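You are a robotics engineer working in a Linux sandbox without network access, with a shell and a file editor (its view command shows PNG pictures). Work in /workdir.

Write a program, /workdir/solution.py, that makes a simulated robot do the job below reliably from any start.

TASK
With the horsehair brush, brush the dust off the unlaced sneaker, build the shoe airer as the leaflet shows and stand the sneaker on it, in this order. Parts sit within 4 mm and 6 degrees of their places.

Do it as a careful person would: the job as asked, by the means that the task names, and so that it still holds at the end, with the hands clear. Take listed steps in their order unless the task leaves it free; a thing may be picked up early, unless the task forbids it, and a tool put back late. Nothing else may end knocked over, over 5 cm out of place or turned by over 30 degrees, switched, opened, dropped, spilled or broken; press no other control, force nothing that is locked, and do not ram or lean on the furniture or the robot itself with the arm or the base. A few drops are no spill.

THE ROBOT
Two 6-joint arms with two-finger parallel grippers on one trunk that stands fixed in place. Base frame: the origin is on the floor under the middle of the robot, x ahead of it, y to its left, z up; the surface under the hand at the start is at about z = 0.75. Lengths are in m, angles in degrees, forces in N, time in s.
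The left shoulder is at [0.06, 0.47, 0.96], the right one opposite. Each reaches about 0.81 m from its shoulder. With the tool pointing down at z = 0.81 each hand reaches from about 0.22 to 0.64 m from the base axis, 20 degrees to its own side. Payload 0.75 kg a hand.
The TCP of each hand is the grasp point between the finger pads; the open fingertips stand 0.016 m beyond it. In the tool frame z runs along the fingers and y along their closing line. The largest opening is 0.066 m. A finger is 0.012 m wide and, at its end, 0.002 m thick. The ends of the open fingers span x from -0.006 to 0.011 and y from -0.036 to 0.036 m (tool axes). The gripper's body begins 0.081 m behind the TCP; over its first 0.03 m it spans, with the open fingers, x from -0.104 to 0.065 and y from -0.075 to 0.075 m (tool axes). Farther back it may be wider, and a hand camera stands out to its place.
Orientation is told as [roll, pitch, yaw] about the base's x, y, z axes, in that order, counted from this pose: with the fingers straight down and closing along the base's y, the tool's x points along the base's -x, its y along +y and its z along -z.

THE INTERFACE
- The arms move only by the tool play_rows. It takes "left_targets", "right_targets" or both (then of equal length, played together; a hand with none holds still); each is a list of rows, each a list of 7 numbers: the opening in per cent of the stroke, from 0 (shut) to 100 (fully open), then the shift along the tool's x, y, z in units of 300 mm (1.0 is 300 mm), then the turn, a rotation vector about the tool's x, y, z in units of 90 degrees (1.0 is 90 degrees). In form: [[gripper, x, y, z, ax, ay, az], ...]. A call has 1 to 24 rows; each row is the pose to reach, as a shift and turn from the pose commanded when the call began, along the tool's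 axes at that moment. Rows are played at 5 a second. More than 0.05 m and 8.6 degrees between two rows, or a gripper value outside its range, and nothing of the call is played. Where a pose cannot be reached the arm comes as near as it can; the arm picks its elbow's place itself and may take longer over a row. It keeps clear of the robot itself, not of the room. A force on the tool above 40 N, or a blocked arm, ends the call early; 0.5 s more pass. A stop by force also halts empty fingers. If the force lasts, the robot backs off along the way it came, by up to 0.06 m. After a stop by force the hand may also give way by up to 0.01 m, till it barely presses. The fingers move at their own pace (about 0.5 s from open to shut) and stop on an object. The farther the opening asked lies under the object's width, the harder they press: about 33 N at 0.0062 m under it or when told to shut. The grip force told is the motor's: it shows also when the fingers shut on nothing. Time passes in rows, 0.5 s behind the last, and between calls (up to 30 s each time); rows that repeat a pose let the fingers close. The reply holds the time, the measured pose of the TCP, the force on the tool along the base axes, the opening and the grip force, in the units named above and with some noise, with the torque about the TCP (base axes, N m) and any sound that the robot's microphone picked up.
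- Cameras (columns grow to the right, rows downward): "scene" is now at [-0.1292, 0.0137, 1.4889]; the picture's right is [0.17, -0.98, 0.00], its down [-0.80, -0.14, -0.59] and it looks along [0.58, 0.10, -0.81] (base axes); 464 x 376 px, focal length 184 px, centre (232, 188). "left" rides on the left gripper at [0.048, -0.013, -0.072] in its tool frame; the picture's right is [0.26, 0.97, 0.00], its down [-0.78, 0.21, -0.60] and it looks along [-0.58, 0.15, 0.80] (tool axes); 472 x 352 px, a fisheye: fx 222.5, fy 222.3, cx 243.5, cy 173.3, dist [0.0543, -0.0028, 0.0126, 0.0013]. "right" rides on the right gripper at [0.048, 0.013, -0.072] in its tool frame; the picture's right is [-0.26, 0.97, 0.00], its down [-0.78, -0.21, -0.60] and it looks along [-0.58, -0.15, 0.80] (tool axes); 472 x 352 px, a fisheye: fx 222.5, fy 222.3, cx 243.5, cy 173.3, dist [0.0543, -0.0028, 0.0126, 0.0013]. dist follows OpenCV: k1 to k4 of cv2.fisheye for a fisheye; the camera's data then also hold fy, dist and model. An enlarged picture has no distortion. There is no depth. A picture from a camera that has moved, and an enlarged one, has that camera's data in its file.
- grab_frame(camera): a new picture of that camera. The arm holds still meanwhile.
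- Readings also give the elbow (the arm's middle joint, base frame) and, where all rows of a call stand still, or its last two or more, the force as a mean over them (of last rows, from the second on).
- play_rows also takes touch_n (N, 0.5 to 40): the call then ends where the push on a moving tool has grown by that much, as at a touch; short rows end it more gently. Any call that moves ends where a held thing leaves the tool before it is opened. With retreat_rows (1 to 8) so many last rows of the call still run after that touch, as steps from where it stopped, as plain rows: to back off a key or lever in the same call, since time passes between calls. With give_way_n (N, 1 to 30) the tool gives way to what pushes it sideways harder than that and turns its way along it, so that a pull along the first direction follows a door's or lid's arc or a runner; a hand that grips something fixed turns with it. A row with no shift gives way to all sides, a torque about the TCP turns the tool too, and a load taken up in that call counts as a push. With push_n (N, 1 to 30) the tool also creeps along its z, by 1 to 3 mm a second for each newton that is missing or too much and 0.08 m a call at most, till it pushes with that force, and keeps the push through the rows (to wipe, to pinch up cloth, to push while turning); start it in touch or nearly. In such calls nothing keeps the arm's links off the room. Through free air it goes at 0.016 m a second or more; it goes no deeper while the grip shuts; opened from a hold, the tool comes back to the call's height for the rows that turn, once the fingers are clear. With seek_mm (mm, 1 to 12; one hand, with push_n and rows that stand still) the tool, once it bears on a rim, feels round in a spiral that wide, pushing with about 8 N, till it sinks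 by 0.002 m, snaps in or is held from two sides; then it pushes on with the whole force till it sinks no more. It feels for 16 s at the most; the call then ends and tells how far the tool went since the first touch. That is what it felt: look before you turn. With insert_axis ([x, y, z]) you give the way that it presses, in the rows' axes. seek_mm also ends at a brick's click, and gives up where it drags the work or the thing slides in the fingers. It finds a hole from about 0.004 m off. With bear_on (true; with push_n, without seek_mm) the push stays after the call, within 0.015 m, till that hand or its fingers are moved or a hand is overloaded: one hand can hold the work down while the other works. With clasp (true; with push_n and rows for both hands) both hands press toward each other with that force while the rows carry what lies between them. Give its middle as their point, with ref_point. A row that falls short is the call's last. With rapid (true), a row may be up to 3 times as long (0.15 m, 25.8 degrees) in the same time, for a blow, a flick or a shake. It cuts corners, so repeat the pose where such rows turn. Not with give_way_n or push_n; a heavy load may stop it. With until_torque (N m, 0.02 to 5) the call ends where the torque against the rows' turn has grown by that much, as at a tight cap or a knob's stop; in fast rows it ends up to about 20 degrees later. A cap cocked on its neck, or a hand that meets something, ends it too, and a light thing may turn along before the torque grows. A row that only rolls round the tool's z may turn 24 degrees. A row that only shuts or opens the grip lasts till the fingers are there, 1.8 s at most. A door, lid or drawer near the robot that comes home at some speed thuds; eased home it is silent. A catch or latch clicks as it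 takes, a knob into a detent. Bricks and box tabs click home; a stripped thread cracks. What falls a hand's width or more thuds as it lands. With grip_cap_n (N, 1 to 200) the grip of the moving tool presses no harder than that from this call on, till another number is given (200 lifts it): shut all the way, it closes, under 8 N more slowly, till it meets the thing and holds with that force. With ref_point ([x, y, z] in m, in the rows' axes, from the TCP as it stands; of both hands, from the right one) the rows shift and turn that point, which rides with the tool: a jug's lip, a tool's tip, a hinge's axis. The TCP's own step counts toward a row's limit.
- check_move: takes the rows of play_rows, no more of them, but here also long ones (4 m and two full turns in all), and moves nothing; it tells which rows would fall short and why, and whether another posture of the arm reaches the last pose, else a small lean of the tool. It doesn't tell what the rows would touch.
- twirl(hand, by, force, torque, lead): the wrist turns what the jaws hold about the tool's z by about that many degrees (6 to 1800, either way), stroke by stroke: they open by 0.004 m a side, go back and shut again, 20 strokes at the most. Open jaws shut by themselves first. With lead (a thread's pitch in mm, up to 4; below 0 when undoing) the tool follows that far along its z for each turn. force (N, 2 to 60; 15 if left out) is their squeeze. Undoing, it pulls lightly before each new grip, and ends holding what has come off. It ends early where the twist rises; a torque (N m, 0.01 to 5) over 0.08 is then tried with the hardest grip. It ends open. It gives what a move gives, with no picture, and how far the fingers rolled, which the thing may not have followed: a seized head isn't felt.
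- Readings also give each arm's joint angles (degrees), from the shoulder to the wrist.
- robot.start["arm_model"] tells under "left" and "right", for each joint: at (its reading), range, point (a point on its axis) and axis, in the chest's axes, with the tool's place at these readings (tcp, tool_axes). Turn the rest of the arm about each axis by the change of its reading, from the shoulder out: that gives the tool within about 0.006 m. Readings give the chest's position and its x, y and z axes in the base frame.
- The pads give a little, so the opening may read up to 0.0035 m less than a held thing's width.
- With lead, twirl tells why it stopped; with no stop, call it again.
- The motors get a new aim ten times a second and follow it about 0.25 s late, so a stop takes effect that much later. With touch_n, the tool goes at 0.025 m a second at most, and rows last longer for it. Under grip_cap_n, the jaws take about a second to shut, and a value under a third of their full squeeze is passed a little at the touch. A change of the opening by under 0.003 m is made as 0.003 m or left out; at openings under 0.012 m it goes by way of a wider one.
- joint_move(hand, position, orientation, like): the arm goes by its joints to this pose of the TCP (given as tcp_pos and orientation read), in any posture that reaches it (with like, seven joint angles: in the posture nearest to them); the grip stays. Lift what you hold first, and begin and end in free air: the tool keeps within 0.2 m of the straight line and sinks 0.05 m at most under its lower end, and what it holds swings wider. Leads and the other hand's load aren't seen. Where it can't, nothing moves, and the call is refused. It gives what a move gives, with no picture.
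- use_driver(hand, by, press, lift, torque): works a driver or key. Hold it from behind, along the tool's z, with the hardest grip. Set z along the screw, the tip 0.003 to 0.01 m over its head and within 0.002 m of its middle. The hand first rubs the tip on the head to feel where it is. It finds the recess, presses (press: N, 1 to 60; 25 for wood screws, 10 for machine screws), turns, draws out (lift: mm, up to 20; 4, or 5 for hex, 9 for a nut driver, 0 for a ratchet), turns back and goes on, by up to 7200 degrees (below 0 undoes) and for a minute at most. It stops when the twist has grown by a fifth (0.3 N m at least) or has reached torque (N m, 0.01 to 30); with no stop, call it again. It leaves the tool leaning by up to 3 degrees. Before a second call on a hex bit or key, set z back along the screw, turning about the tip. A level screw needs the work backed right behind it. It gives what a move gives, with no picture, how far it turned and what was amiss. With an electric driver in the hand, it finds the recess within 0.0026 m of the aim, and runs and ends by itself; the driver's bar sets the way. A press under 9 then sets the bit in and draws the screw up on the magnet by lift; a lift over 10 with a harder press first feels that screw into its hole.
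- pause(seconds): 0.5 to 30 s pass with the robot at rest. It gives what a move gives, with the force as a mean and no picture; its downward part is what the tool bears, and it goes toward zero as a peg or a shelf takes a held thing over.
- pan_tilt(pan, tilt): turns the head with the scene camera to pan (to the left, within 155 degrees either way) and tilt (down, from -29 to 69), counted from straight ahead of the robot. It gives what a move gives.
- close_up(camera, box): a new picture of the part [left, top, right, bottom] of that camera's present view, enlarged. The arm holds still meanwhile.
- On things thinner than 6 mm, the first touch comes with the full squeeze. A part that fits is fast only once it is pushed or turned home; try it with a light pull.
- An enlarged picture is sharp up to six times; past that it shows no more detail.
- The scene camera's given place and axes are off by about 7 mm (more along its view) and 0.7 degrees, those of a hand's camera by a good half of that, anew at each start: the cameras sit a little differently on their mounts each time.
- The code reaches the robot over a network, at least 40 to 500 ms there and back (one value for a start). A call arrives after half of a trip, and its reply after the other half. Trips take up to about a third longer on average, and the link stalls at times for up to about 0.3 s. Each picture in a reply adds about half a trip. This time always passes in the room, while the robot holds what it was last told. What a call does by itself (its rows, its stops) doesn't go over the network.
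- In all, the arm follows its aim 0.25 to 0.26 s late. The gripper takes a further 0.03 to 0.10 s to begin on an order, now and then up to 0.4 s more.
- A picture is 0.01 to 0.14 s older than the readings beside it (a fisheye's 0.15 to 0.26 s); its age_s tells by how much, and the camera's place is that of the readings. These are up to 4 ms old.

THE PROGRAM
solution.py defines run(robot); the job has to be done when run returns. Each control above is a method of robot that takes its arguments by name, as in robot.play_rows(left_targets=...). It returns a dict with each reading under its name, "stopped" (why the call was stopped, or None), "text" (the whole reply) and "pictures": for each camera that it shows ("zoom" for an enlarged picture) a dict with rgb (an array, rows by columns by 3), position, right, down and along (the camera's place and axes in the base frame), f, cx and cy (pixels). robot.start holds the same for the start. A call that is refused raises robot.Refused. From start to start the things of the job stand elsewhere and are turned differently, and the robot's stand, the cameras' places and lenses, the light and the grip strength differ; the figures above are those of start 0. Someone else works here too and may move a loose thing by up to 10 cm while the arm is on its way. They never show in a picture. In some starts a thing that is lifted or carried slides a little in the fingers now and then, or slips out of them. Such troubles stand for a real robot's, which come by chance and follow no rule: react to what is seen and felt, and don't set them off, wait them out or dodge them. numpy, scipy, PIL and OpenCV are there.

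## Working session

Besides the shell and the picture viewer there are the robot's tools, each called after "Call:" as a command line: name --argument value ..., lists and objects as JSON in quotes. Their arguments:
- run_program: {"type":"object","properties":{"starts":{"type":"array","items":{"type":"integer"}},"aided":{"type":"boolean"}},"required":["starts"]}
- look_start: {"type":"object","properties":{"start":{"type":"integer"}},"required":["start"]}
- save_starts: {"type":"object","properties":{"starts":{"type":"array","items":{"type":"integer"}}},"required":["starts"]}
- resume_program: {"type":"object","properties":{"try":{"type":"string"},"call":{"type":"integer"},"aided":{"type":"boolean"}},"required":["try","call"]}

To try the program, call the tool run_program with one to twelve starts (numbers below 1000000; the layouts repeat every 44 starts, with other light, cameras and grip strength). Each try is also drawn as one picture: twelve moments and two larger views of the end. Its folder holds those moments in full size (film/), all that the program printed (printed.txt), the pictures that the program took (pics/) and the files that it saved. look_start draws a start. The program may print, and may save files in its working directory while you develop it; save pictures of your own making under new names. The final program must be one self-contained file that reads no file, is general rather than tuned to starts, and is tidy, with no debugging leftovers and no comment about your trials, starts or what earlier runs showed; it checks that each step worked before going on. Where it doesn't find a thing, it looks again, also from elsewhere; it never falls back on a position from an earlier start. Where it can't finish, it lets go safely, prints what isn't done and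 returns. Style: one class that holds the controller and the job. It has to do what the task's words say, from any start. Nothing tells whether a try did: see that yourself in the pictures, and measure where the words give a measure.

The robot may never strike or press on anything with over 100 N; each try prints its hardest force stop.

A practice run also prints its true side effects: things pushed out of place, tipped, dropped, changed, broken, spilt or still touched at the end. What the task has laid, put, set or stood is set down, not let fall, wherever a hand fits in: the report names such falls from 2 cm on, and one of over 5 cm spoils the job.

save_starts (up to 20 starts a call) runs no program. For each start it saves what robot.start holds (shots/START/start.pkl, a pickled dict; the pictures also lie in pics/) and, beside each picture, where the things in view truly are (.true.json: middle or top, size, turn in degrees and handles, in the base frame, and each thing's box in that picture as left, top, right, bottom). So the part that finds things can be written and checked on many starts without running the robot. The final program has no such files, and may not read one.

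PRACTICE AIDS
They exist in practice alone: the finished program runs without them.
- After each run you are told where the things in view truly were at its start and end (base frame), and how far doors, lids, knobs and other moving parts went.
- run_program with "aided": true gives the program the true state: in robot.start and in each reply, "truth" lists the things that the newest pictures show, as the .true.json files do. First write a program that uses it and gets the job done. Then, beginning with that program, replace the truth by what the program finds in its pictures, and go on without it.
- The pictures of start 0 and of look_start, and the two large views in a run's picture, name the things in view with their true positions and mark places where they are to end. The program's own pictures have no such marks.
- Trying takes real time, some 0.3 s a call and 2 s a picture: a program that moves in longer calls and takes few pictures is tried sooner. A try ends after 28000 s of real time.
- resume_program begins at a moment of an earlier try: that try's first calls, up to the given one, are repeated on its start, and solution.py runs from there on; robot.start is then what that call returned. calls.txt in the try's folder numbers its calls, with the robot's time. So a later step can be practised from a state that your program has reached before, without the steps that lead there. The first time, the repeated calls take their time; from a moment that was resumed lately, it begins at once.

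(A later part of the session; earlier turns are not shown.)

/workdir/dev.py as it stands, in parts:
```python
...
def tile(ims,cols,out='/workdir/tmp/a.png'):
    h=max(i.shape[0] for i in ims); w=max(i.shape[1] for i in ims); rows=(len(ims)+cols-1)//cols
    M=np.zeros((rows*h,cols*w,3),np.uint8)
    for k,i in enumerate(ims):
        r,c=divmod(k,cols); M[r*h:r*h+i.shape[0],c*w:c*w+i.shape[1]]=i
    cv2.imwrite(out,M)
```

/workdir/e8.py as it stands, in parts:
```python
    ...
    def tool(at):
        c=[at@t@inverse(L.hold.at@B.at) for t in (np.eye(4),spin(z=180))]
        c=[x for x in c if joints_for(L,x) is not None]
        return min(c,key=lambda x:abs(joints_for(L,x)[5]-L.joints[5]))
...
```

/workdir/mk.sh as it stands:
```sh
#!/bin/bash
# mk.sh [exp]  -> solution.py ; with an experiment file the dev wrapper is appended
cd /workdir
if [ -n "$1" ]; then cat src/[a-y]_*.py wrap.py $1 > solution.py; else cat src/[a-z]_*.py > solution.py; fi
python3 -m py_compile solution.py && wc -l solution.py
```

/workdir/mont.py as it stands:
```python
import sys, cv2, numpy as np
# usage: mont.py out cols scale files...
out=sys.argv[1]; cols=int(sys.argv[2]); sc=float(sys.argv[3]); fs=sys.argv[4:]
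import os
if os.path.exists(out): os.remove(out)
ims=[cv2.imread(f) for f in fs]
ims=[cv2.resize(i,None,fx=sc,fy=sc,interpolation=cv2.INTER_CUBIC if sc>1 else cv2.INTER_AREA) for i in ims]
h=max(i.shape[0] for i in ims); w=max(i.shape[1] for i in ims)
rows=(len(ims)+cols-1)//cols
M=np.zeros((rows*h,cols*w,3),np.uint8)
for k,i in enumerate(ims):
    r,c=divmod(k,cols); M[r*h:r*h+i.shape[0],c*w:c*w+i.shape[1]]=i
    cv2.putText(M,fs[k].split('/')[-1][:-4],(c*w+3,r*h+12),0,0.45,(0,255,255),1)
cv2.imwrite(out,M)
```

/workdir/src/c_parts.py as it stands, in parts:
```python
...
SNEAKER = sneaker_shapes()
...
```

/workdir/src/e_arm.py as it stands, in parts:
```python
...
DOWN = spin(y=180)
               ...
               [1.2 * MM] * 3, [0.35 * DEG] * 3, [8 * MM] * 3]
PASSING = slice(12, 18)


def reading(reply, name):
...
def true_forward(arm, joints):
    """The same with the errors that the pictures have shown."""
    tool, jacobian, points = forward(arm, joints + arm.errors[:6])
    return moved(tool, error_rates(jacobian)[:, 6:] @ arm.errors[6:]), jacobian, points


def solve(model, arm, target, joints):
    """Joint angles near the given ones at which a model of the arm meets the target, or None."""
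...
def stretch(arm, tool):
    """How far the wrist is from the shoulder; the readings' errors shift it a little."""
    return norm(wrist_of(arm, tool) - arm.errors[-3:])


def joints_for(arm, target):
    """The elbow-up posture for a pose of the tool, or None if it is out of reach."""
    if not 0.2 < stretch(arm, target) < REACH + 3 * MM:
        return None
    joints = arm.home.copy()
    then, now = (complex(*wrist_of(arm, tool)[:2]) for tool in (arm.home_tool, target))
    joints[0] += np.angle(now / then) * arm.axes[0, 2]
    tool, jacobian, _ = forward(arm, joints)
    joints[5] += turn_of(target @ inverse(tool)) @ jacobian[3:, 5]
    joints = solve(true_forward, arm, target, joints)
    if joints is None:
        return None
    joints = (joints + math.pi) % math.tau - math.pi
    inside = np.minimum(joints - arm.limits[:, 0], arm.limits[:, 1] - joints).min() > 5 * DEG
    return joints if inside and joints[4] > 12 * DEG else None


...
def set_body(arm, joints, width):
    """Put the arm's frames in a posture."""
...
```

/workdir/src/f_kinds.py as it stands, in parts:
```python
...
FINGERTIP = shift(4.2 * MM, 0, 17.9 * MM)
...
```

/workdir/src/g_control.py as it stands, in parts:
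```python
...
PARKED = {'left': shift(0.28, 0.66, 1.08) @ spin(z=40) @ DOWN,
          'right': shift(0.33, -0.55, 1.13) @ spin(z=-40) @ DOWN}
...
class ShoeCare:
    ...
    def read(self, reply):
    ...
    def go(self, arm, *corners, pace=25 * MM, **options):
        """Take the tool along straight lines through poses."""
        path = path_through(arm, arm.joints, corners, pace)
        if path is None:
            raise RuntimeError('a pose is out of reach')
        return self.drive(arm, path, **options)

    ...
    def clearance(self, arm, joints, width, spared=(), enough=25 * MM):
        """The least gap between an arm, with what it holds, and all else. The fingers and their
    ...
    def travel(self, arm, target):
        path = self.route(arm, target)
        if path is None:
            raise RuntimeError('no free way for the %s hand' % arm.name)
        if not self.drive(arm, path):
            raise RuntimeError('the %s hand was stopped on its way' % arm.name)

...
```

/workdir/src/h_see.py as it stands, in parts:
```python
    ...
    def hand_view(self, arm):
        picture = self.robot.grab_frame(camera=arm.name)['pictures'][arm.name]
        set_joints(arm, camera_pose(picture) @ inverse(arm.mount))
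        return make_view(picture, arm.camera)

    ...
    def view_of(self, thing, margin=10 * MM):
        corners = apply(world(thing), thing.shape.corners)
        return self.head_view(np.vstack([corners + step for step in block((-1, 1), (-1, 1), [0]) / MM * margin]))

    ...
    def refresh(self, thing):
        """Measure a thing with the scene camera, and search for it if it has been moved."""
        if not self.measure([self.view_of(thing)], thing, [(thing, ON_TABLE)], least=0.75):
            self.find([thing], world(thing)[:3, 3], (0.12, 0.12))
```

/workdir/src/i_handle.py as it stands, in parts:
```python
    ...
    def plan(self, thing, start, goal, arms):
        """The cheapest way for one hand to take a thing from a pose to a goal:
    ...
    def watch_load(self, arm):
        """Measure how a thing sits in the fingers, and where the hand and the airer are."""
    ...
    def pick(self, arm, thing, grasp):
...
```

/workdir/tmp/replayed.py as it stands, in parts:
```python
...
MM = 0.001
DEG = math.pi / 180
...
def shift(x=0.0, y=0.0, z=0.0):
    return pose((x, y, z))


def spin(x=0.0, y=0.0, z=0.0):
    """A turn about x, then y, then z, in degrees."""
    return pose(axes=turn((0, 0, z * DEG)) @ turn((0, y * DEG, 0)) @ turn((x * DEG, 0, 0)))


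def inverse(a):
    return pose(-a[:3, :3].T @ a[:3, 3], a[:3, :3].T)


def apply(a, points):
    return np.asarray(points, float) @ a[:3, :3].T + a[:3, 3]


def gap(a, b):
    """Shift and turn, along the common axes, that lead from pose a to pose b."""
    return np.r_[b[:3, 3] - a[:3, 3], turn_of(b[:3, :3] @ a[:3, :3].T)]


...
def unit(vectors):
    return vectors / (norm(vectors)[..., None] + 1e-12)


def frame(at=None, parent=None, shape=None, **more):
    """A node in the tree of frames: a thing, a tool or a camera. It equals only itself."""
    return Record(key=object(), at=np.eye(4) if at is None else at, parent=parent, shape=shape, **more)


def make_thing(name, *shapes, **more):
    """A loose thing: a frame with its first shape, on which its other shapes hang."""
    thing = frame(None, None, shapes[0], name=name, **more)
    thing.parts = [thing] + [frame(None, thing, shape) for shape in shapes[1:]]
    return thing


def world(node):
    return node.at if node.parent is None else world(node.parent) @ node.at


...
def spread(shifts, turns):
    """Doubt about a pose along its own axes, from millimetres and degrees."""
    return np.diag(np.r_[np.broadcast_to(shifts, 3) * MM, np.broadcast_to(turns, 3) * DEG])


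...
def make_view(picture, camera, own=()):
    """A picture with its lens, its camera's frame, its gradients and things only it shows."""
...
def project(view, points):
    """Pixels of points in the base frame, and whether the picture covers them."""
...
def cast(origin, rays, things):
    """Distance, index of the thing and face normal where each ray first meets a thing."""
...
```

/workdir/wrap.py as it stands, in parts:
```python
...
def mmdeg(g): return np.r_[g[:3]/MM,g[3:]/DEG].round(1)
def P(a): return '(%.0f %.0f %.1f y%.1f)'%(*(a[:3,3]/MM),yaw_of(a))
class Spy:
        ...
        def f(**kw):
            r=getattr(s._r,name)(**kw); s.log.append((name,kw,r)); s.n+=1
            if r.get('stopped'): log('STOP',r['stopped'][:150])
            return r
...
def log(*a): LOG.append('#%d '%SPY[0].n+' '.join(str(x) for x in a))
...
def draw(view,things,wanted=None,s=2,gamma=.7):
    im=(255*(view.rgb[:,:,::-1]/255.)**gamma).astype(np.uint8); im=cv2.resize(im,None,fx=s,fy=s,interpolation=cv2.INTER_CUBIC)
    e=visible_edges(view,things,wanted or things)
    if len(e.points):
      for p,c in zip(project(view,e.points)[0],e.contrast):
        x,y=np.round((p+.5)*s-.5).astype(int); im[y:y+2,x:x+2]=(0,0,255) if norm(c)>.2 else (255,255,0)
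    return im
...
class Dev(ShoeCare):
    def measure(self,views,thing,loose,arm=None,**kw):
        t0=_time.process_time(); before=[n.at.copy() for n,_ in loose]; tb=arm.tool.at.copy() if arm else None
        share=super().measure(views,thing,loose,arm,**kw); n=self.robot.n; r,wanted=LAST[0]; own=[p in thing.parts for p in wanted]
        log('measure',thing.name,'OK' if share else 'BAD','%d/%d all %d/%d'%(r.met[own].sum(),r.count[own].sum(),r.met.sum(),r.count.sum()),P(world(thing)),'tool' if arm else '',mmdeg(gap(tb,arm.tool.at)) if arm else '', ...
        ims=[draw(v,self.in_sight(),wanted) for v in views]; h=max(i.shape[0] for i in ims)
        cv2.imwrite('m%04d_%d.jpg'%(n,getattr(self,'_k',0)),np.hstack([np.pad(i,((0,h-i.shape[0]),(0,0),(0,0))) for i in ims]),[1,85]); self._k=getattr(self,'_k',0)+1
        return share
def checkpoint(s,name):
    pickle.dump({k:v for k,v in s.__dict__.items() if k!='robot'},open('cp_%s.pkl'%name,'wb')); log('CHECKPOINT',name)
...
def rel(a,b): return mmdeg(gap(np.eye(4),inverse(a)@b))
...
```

View /workdir/tmp/a.png

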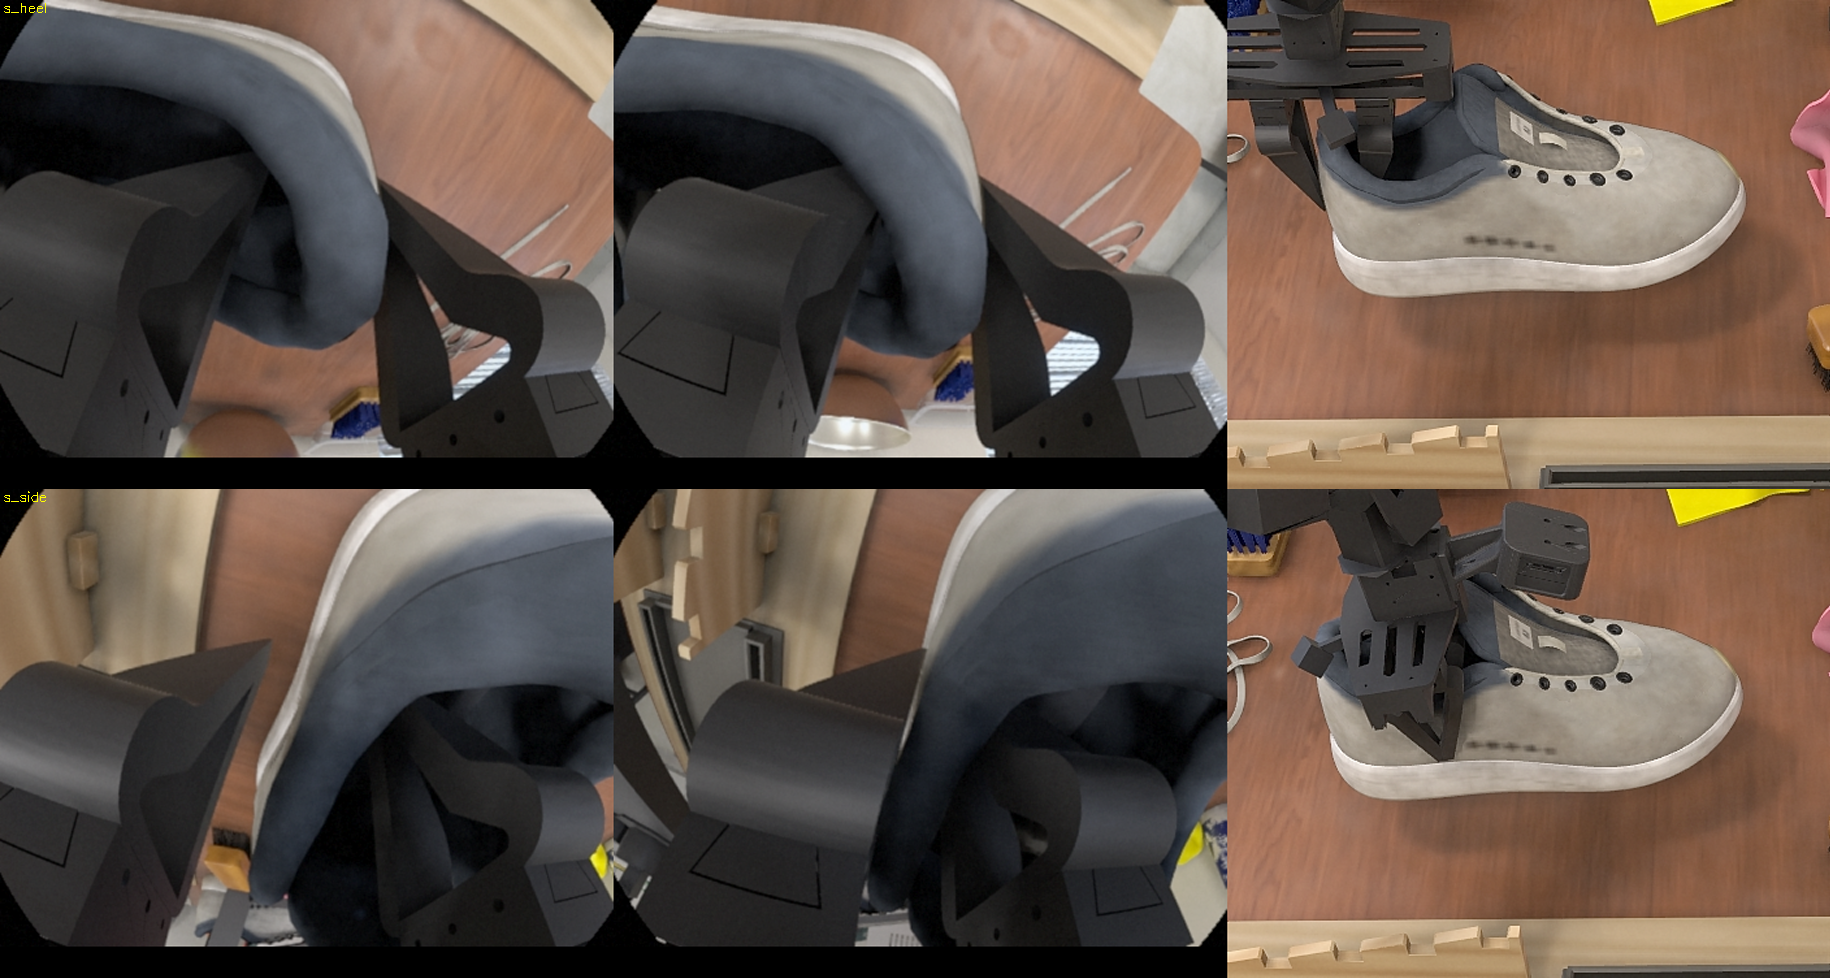

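```bash
cd /workdir
python3 - <<'E'
s=open('src/e_arm.py').read()
s=s.replace('''    if joints is None:
        return None
    joints = (joints + math.pi) % math.tau - math.pi
''','''    if joints is not None and math.sin(joints[4]) < 0:
        joints = solve(true_forward, arm, target, joints * (1, 1, 1, 1, -1, 1) + WRIST_FLIP)
    if joints is None:
        return None
    joints = (joints + math.pi) % math.tau - math.pi
''').replace("PASSING = slice(12, 18)\n","PASSING = slice(12, 18)\nWRIST_FLIP = np.array([0, 0, 0, 1, 0, 1]) * math.pi\n")
open('src/e_arm.py','w').write(s)
E
cat > brs.py <<'E'
def site(x,y,z,az,rise): return shift(x*MM,y*MM,z*MM)@spin(z=az)@spin(y=90-rise)@spin(z=90)
def tool_for(arm,at): return at@inverse(arm.hold.at@arm.held.at)
def station(s,st,az,headings=range(-200,-29,15),tilts=(0,15,30,45),verbose=False):
    L,R=s.arms; K=s.sneaker; best=(math.inf,); jl=L.joints; cands=[]
    for tilt,heading,dx,dy in itertools.product(tilts,headings,(0,.05),(0,.06)):
        S=spin(z=heading)@spin(y=-tilt)@spin(z=-az); f=world(s.foot)
        S=shift(f[0,3]+dx,f[1,3]+dy,.80-apply(S,K.shape.corners)[:,2].min())@S
        ql=joints_for(L,tool_for(L,S))
        if ql is None: continue
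        for flip in (0,180):
            qs=[joints_for(R,tool_for(R,S@st@o@spin(z=flip))) for o in (shift(x=.02),shift(x=-.02),shift(z=.04))]
            if any(q is None for q in qs) or np.ptp(qs,axis=0).max()>.5: continue
            c=(tilt/30)**2+abs(ql-L.joints).max()/2+abs(qs[0]-R.joints).max()/2+.5/math.sin(qs[0][4])+.5/math.sin(ql[4])+sum(max(0,stretch(a,true_forward(a,q)[0])-.55)/.02 for a,q in ((L,ql),(R,qs[0])))
            cands.append((c,S,flip,ql,qs,(tilt,heading,dx,dy,flip)))
    for c,S,flip,ql,qs,tag in sorted(cands,key=lambda c:c[0]):
        set_body(R,joints_for(R,PARKED['right']),R.width); a=s.clearance(L,ql,L.width); set_body(L,ql,L.width)
        b=min(s.clearance(R,q,R.width,K.parts) for q in qs) if a>.012 else 0
        set_body(L,jl,L.width); set_body(R,R.joints,R.width)
        if b>.008: log('station',tag,'%.1f'%c,'%.0f %.0f'%(a/MM,b/MM),(ql/DEG).round(),(qs[0]/DEG).round()); return S,flip
    raise RuntimeError('no station of %d'%len(cands))
E
cat brs.py > e10.py; cat >> e10.py <<'E'
RESUME='/workdir/runs/020_start3/cp_side.pkl'
def experiment(s,T):
    L,R=s.arms; K=s.sneaker; B=s.brush
    s.refresh(B); c,arm,g,tn=s.plan(B,world(B),world(B),[R]); s.pick(R,B,g); s.watch_load(R)
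    rest=shift(.25,-.3,1.0)@DOWN; s.travel(R,rest); checkpoint(s,'both')
    def photo(n):
        v=s.view_of(K,.0); s.measure([v],K,[(L.hold,spread([3,3,3],[2,2,2]))],least=.3); log('hold',mmdeg(gap(np.eye(4),L.hold.at)))
        PH.append(dict(rgb=v.rgb.astype(np.uint8),f=v.f,centre=v.centre,at=inverse(world(K))@world(v.camera),tag=n)); pickle.dump(PH,open('ph.pkl','wb'))
    PH=[]
    for k,(x,y,z,az,rise,mis) in enumerate([(40,-50,42,-90,10,25),(40,-50,42,-90,10,0),(95,-34,38,-55,25,0),(-15,-47,52,-95,0,0)]):
        st=site(x,y,z,az,rise+mis)@shift(y=-.017 if mis else 0)
        S,flip=station(s,st,az,headings=(-180,-165,-150,-135)); s.travel(L,tool_for(L,S)); photo('%d before'%k)
        T=lambda x,z: tool_for(R,world(K)@st@shift(x,0,z)@spin(z=flip))
        s.travel(R,T(0,.04)); s.measure([s.hand_view(R),s.view_of(K,.03)],B,[(R.hold,spread([2,.4,2],[.7,2,.5]))],R,least=.4)
        s.go(R,T(0,.015),pace=8*MM); l0=L.tool.at
        s.go(R,*[T(x,-.008) for x in (0,.02,-.02,.02,-.02,.02,-.02,0)],T(0,.04),pace=10*MM); log('left moved',rel(l0,L.tool.at))
        s.travel(R,rest); photo('%d after'%k)
E
./mk.sh e10.py
```

```text
1188 solution.py
```

Call:
resume_program --try "020_start3" --call 54 --aided true

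```text
start 3: the program ran to its end; ended at 217 s after 49 calls; force stops 0; side effects: sneaker is still touched; picture: runs/021_start3/film.png
truly, at the start (base frame, m): horsehair brush middle [0.49, -0.107, 0.771], turned -72.0 degrees; unlaced sneaker middle [0.524, 0.118, 0.814], turned -86.0 degrees; notched airer side middle [0.265, 0.26, 0.794], turned -90.0 degrees; notched airer side middle [0.365, 0.26, 0.794], turned -90.0 degrees; heel stop middle [0.315, -0.4, 0.777], turned -90.0 degrees; airer slat middle [0.315, -0.357, 0.763], turned -90.0 degrees; airer slat middle [0.304, -0.314, 0.763], turned -94.0 degrees; airer slat middle [0.315, -0.271, 0.763], turned -90.0 degrees; airer slat middle [0.315, -0.228, 0.763], turned -90.0 degrees; airer slat middle [0.315, -0.185, 0.763], turned -90.0 degrees; airer foot middle [0.315, -0.015, 0.765], turned -90.0 degrees; airer parts board middle [0.315, -0.015, 0.759], turned -90.0 degrees; shoe stacker middle [0.591, -0.295, 0.824], turned -92.0 degrees; laced sneaker middle [0.582, -0.293, 0.805], turned 6.0 degrees; tin lid middle [0.53, -0.485, 0.767], turned -80.0 degrees; polish tin middle [0.53, -0.485, 0.759], turned -80.0 degrees
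truly, at the end (base frame, m): horsehair brush middle [0.248, -0.288, 0.983], turned -179.0 degrees; unlaced sneaker middle [0.344, -0.006, 0.88], turned -121.0 degrees; notched airer side middle [0.265, 0.26, 0.794], turned -90.0 degrees; notched airer side middle [0.365, 0.26, 0.794], turned -90.0 degrees; heel stop middle [0.315, -0.4, 0.777], turned -90.0 degrees; airer slat middle [0.315, -0.357, 0.763], turned -90.0 degrees; airer slat middle [0.304, -0.314, 0.763], turned -94.0 degrees; airer slat middle [0.315, -0.271, 0.763], turned -90.0 degrees; airer slat middle [0.315, -0.228, 0.763], turned -90.0 degrees; airer slat middle [0.315, -0.185, 0.763], turned -90.0 degrees; airer foot middle [0.315, -0.015, 0.765], turned -90.0 degrees; airer parts board middle [0.315, -0.015, 0.759], turned -90.0 degrees; shoe stacker middle [0.591, -0.295, 0.824], turned -92.0 degrees; laced sneaker middle [0.582, -0.293, 0.805], turned 6.0 degrees; leaflet middle [0.31, -0.64, 0.883], turned -90.0 degrees; microfibre cloth middle [0.67, -0.147, 0.762], its own corners [[0.602, -0.201, 0.757], [0.682, -0.085, 0.768], [0.786, -0.124, 0.752], [0.646, -0.059, 0.768]], 44% lying open
truly, parts that move: small spray bottle trigger turns from 0 (shut) to 20 (open) degrees: -0 at the start, -0 to -0 on the way, -0 at the end
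Traceback (most recent call last):
  File "solution.py", line 1148, in run
    try: experiment(s,truth(robot.start))
         ~~~~~~~~~~^^^^^^^^^^^^^^^^^^^^^^
  File "solution.py", line 1183, in experiment
    S,flip=station(s,st,az,headings=(-180,-165,-150,-135)); s.travel(L,tool_for(L,S)); photo('%d before'%k)
           ~~~~~~~^^^^^^^^^^^^^^^^^^^^^^^^^^^^^^^^^^^^^^^^
  File "solution.py", line 1171, in station
    raise RuntimeError('no station of %d'%len(cands))
RuntimeError: no station of 114
```

```bash
cd /workdir && cut -c1-170 $(./last)/dev.txt | head -50
```

```text
#1 measure brush OK 107/135 all 641/687 (486 -112 750.0 y108.4)   brush[0.1 0.1 0.  0.  0.  0.1] 0.2s
#4 measure brush OK 73/89 all 403/451 (487 -113 751.5 y107.6) tool [-4.2 -3.3  2.5 -0.1 -0.2  1.7] brush[ 1.2 -1.   1.5 -1.3 -1.  -0.8] 0.3s
#6 measure brush OK 67/92 all 320/381 (488 -113 752.1 y107.5) tool [-0.1  0.6 -1.3  0.1 -0.1  0.1] brush[ 0.2 -0.4  0.5 -0.5 -0.3 -0.1] 0.2s
#11 measure brush OK 110/187 all 811/926 (486 -114 775.4 y107.4) tool [-0.4 -0.8 -1.4  0.  -0.5 -0. ] [-0.6  0.4 -0.6  0.9 -0.8 -0.3] foot[-0.  -0.1  0.   0.   0.  -0. ] 
#13 CHECKPOINT both
#13 station (15, -180, 0.05, 0, 180) 1.9 16 25 [ 47.  43.  63.  21.  82. -46.] [ 75.  23. 103. -48.  56.  16.]
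#15 measure sneaker OK 137/304 all 783/1041 (374 -19 806.1 y-89.5)   [ 1.5  8.7 -0.7 -3.7  1.  -0.3] 0.4s
#15 hold [-2.   8.4 -3.2 -6.   0.7 -4.1]
#19 measure brush OK 55/93 all 602/818 (296 -62 875.4 y90.5) tool [ 1.1 -0.8  2.8  0.5  0.   0.3] [ 0.2  0.   0.3  0.2 -0.1  0.1] 0.6s
#22 left moved [ 1.5  2.1 -0.3  0.2 -0.1 -0.3]
#25 measure sneaker OK 178/294 all 744/926 (376 -16 800.6 y-88.6)   [ 0.3  2.3 -0.1  1.5 -0.4 -0.9] 0.3s
#25 hold [-1.8 10.8 -3.3 -4.4  0.4 -5. ]
#25 station (15, -180, 0.05, 0, 180) 2.0 16 8 [ 47.  43.  64.  23.  83. -47.] [ 82.  30. 107. -75.  67.  43.]
#27 measure sneaker OK 181/301 all 749/936 (362 -24 819.0 y-90.4)   [ 0.2  1.7 -1.2  0.9 -0.5  0.2] 0.4s
#27 hold [-1.6 12.5 -4.5 -3.5  0.  -4.8]
#31 measure brush OK 86/167 all 695/995 (289 -64 889.0 y90.0) tool [-1.  -1.2  0.5  0.1 -0.5  0.2] [ 0.2 -0.1  0.2  0.3 -0.5  0. ] 0.6s
#34 left moved [ 1.6  1.8  0.7 -0.   0.1 -0.4]
#37 measure sneaker OK 184/298 all 718/894 (362 -21 812.3 y-89.9)   [-0.2  0.5  0.3  0.1  0.1 -0.2] 0.5s
#37 hold [-1.8 13.  -4.3 -3.4  0.1 -5. ]
#37 station (15, -180, 0, 0, 180) 2.1 25 25 [ 47.  43.  63.  23.  89. -82.] [ 89.  19. 110. -54.  67.  31.]
#39 measure sneaker OK 87/314 all 718/1028 (316 -21 823.3 y-122.5)   [-0.3  0.9  2.6  0.4  1.8 -2.6] 0.5s
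#39 hold [-2.1 13.9 -1.7 -3.   2.  -7.5]
#43 measure brush OK 60/106 all 602/939 (216 -84 902.1 y90.9) tool [-0.9  0.8  1.5  0.1 -0.3  0.2] [-0.5  0.   0.2 -0.   0.4 -0. ] 0.9s
#46 left moved [ 3.3  0.6  0.6 -0.1  0.2 -0.4]
#49 measure sneaker OK 157/310 all 804/1040 (325 -12 812.7 y-119.4)   [ 9.4  3.  -0.3  1.6 -0.9 -3.2] 0.6s
#49 hold [  7.3  17.   -2.   -1.3   1.3 -10.7]
#49 Traceback (most recent call last):
  File "solution.py", line 1148, in run
    try: experiment(s,truth(robot.start))
         ~~~~~~~~~~^^^^^^^^^^^^^^^^^^^^^^
  File "solution.py", line 1183, in experiment
    S,flip=station(s,st,az,headings=(-180,-165,-150,-135)); s.travel(L,tool_for(L,S)); photo('%d before'%k)
           ~~~~~~~^^^^^^^^^^^^^^^^^^^^^^^^^^^^^^^^^^^^^^^^
  File "solution.py", line 1171, in station
    raise RuntimeError('no station of %d'%len(cands))
RuntimeError: no station of 114

#49 CHECKPOINT end
```

```bash
cd /workdir && cat > unwrap.py <<'E'
from dev import *
import os
def V(s): return make_view(dict(rgb=s['rgb'],f=s['f'],cx=s['centre'][0]+.5,cy=s['centre'][1]+.5),frame(s['at'].copy()))
K=make_thing('sneaker',*SNEAKER)
def surface(v):
    h,w=v.rgb.shape[:2]; yy,xx=np.mgrid[:h:2,:w:2]; d=unit(np.c_[(np.c_[xx.ravel(),yy.ravel()]-v.centre)/v.focal,np.ones(xx.size)])@v.camera.at[:3,:3].T
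    dep,idx,_=cast(v.camera.at[:3,3],d,K.parts); P=v.camera.at[:3,3]+d*np.where(idx>=0,dep,0)[:,None]
    return cv2.resize(P.reshape(*xx.shape,3).astype(np.float32),(w,h),interpolation=cv2.INTER_NEAREST),cv2.resize((idx>=0).reshape(xx.shape).astype(np.uint8),(w,h),interpolation=cv2.INTER_NEAREST)
def diff(a,b,gain=2500,grid=True):
    va,vb=V(a),V(b); P,m=surface(va); ga,gb=[np.log(cv2.GaussianBlur(x.rgb,(0,0),1.2)+5) for x in (va,vb)]
    pts=P[m>0][::50]; A=cv2.estimateAffine2D(project(va,pts)[0].astype(np.float32),project(vb,pts)[0].astype(np.float32))[0]
    H=np.vstack([A,[0,0,1]]).astype(np.float32)
    try: H=cv2.findTransformECC(va.rgb.mean(2),vb.rgb.mean(2),H,cv2.MOTION_HOMOGRAPHY,(3,100,1e-6),cv2.erode(surface(vb)[1],np.ones((3,3))),3)[1]
    except cv2.error: print('ecc failed')
    D=cv2.warpPerspective(gb,H,m.shape[::-1],flags=cv2.INTER_LINEAR|cv2.WARP_INVERSE_MAP)-ga; D=D[...,2]; D-=np.median(D[m>0])
    im=cv2.applyColorMap(np.clip(128+D*gain,0,255).astype(np.uint8),cv2.COLORMAP_JET); src=(255*(va.rgb[:,:,::-1]/255)**.8).astype(np.uint8); im[(m==0)|(va.rgb.mean(2)<70)]=src[(m==0)|(va.rgb.mean(2)<70)]
    if grid:
        for ax,step in ((0,.045),(2,.025)):
            q=np.floor(P[...,ax]/step); e=((np.roll(q,1,0)!=q)|(np.roll(q,1,1)!=q))&(m>0); src[e]=(0,0,255) if ax==0 else (255,0,0)
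    return im,src
if __name__=='__main__':
    d=sys.argv[1] if len(sys.argv)>1 else os.popen('./last').read().strip(); PH=pickle.load(open(d+'/ph.pkl','rb'))
    r=[diff(PH[k],PH[k+1]) for k in range(0,len(PH)-1,2)]
    tile([x[0] for x in r]+([x[1] for x in r] if len(r)<5 else []),min(len(r),4))
E
./py unwrap.py
```

```text
(no output)
```

View /workdir/tmp/a.png

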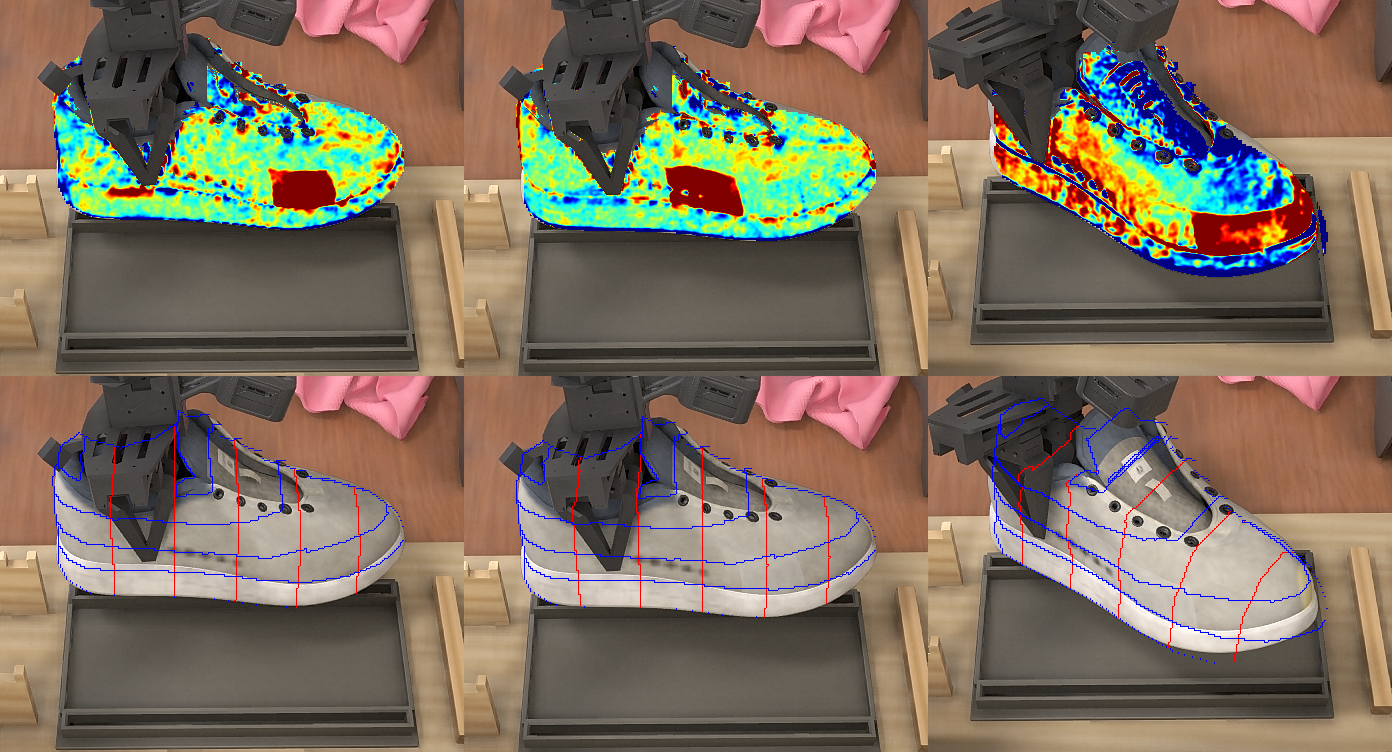

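```bash
cd /workdir && cat > tmp/s1.py <<'E'
exec(open('unwrap.py').read().split("if __name__")[0])
cp=pickle.load(open('runs/020_start3/cp_side.pkl','rb')); L=cp['arms'][0]; Kk=cp['sneaker']
LG=log('020_start3'); p=LG[54][2]['pictures']['zoom']; v=make_view(p,cp['head'])
th=Kk.parts+L.body+[L.pod]
a=draw(v,th,s=3); print(apply(inverse(world(Kk))@L.tool.at@FINGERTIP,np.zeros(3))/MM)
b=cv2.imread(glob.glob('runs/021_start3/m0031*')[0])[:,944:]
tile([a[:900,:1000],b],2)
E
./py tmp/s1.py
```

```text
[-66.3  -35.82  59.63]
```

View /workdir/tmp/a.png

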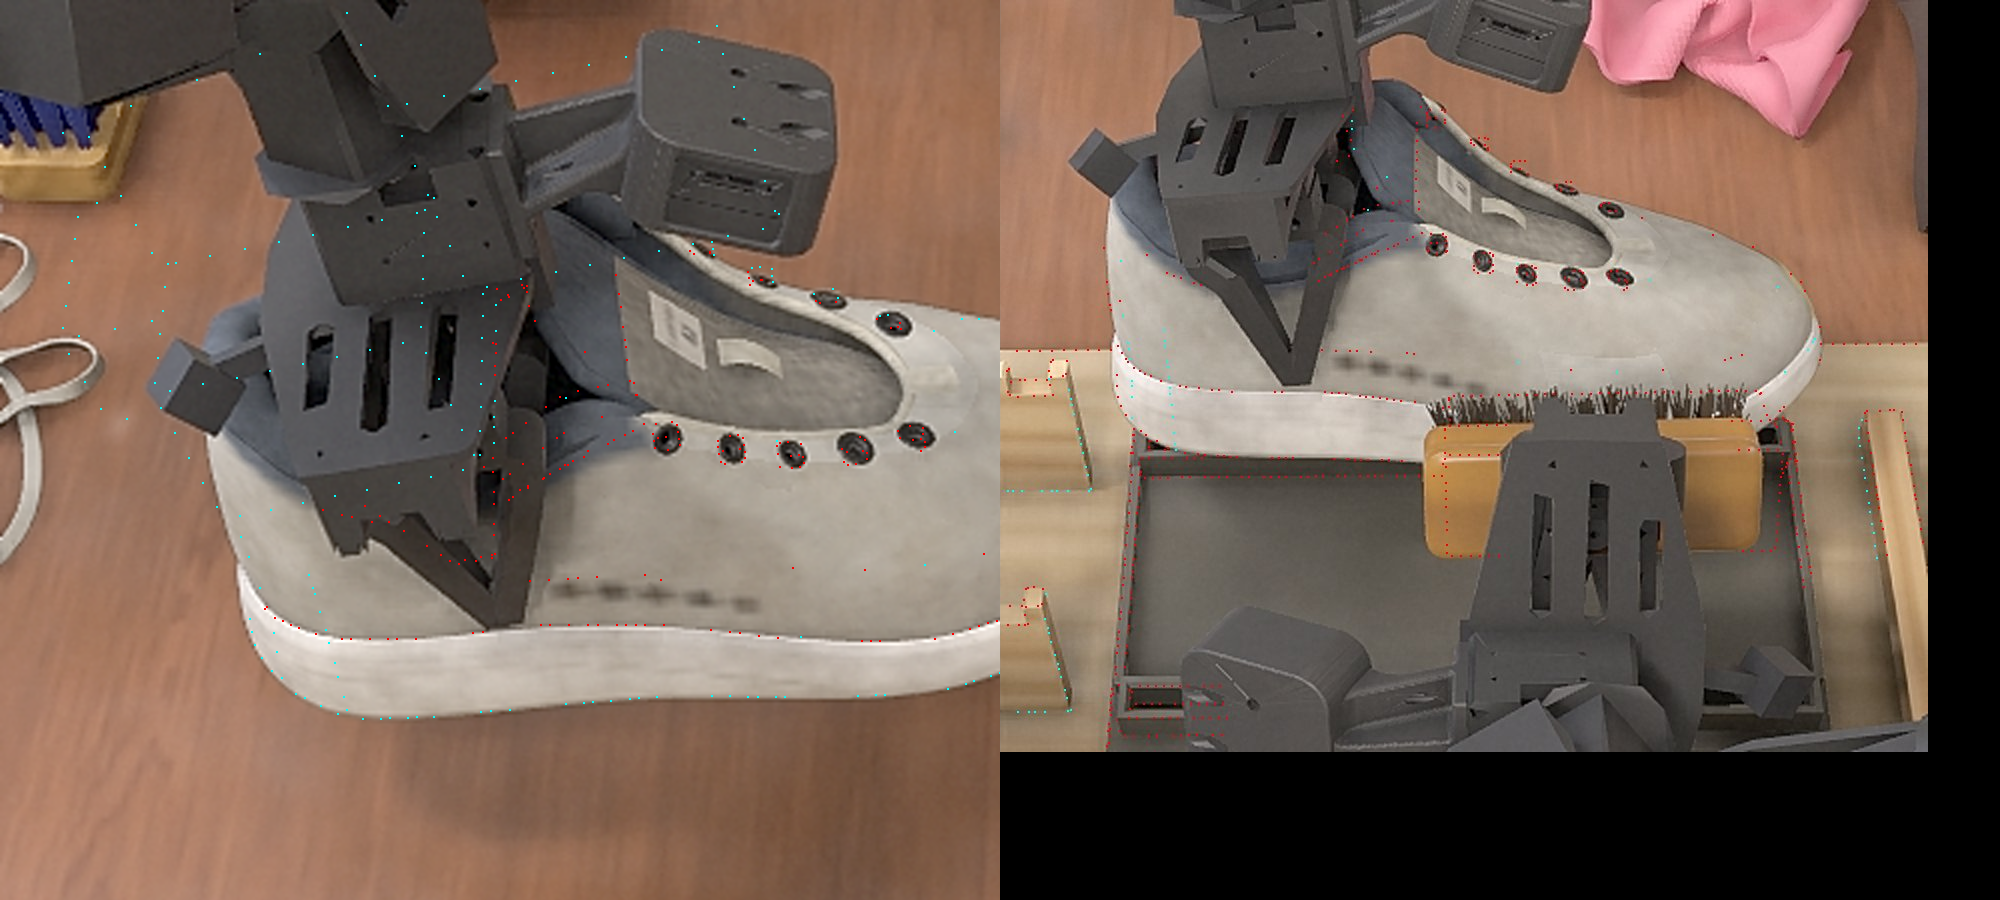

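```bash
cd /workdir && cat > tmp/s1.py <<'E'
exec(open('unwrap.py').read().split("if __name__")[0])
def wire(v,parts,s=2):
    im=cv2.resize((255*(v.rgb[:,:,::-1]/255)**.7).astype(np.uint8),None,fx=s,fy=s,interpolation=cv2.INTER_CUBIC)
    for p,col in zip(parts,itertools.cycle([(0,0,255),(0,255,0),(255,0,0),(0,255,255),(255,0,255),(255,255,0),(255,255,255)])):
        for b in p.shape.corners.reshape(-1,8,3):
            q=((project(v,apply(world(p),b))[0]+.5)*s).astype(int)
            for i in range(8):
                for k in (1,2,4):
                    if not i&k: cv2.line(im,tuple(q[i].tolist()),tuple(q[i|k].tolist()),col,1)
    return im
ims=[]
for cpn,i in (('heel',35),('side',54)):
    cp=pickle.load(open(f'runs/020_start3/cp_{cpn}.pkl','rb')); L=cp['arms'][0]
    LG=log('020_start3'); v=make_view(LG[i][2]['pictures']['zoom'],cp['head'])
    print(L.tool.at,L.camera.at[:3,3]/MM,L.errors[:6]/DEG)
    ims.append(wire(v,L.body+[L.pod]))
tile(ims,2)
E
./py tmp/s1.py
```

```text
[[-1.   -0.09  0.    0.52]
 [-0.09  1.    0.01  0.23]
 [-0.    0.01 -1.    0.91]
 [ 0.    0.    0.    1.  ]] [ 46.8  -11.78 -70.26] [ 0.92 -1.58 -0.86 -0.75  0.44 -2.62]
[[-0.11  0.99  0.01  0.49]
 [ 0.98  0.11 -0.16  0.19]
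 [-0.16 -0.01 -0.99  0.89]
 [ 0.    0.    0.    1.  ]] [ 46.8  -11.78 -70.26] [ 1.17 -1.89 -0.94 -1.14  0.38 -2.21]
```

View /workdir/tmp/a.png

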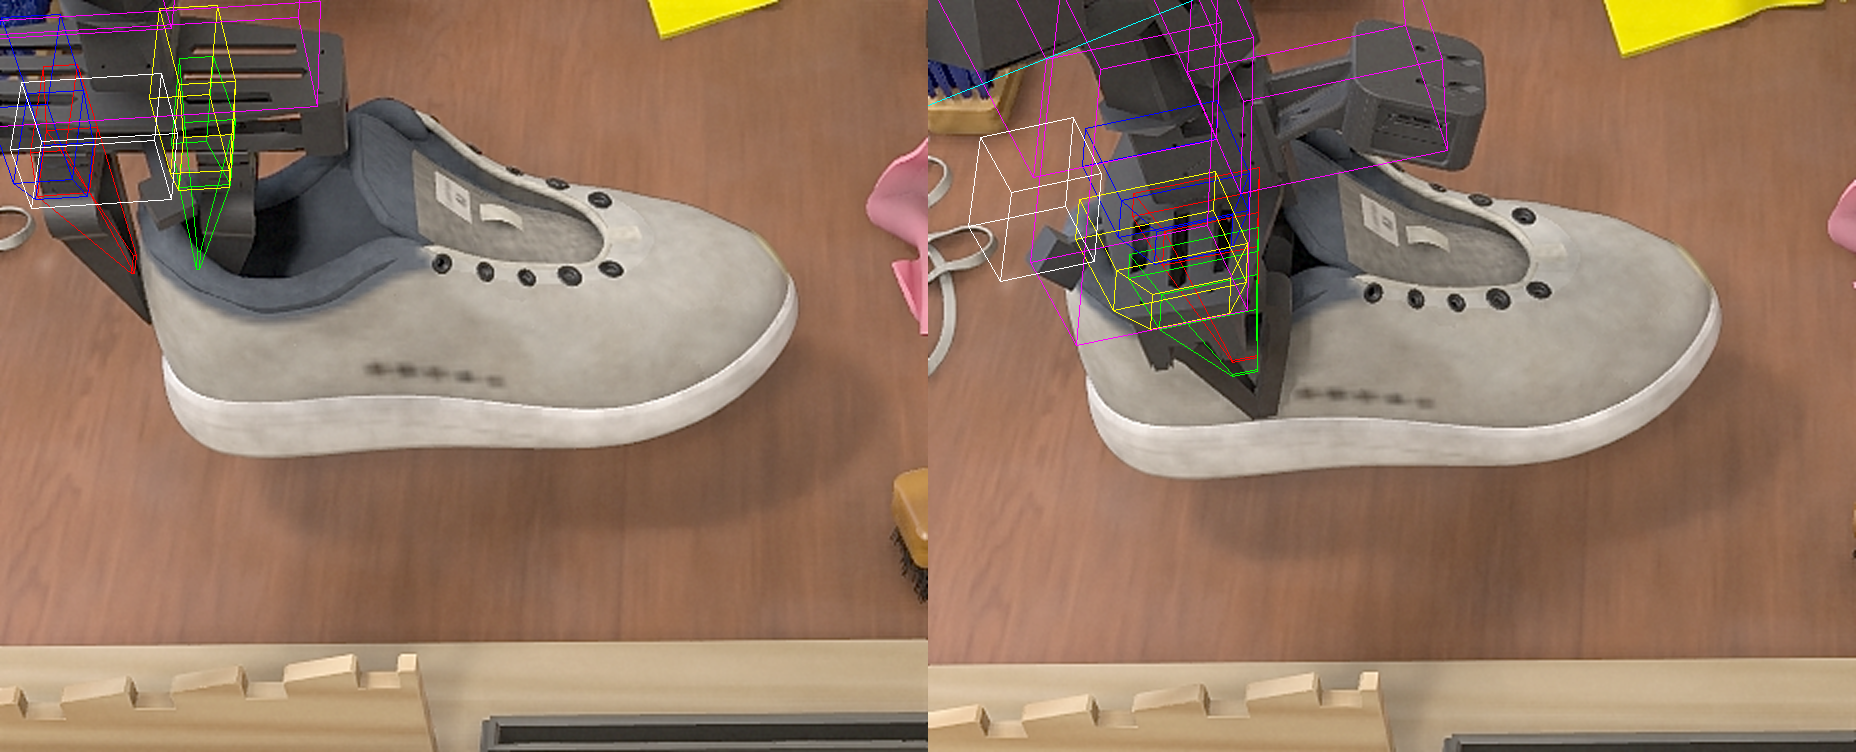

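```bash
cd /workdir && python3 mont.py tmp/a.png 1 1 runs/020_start3/m0025*
```

```text
(no output)
```

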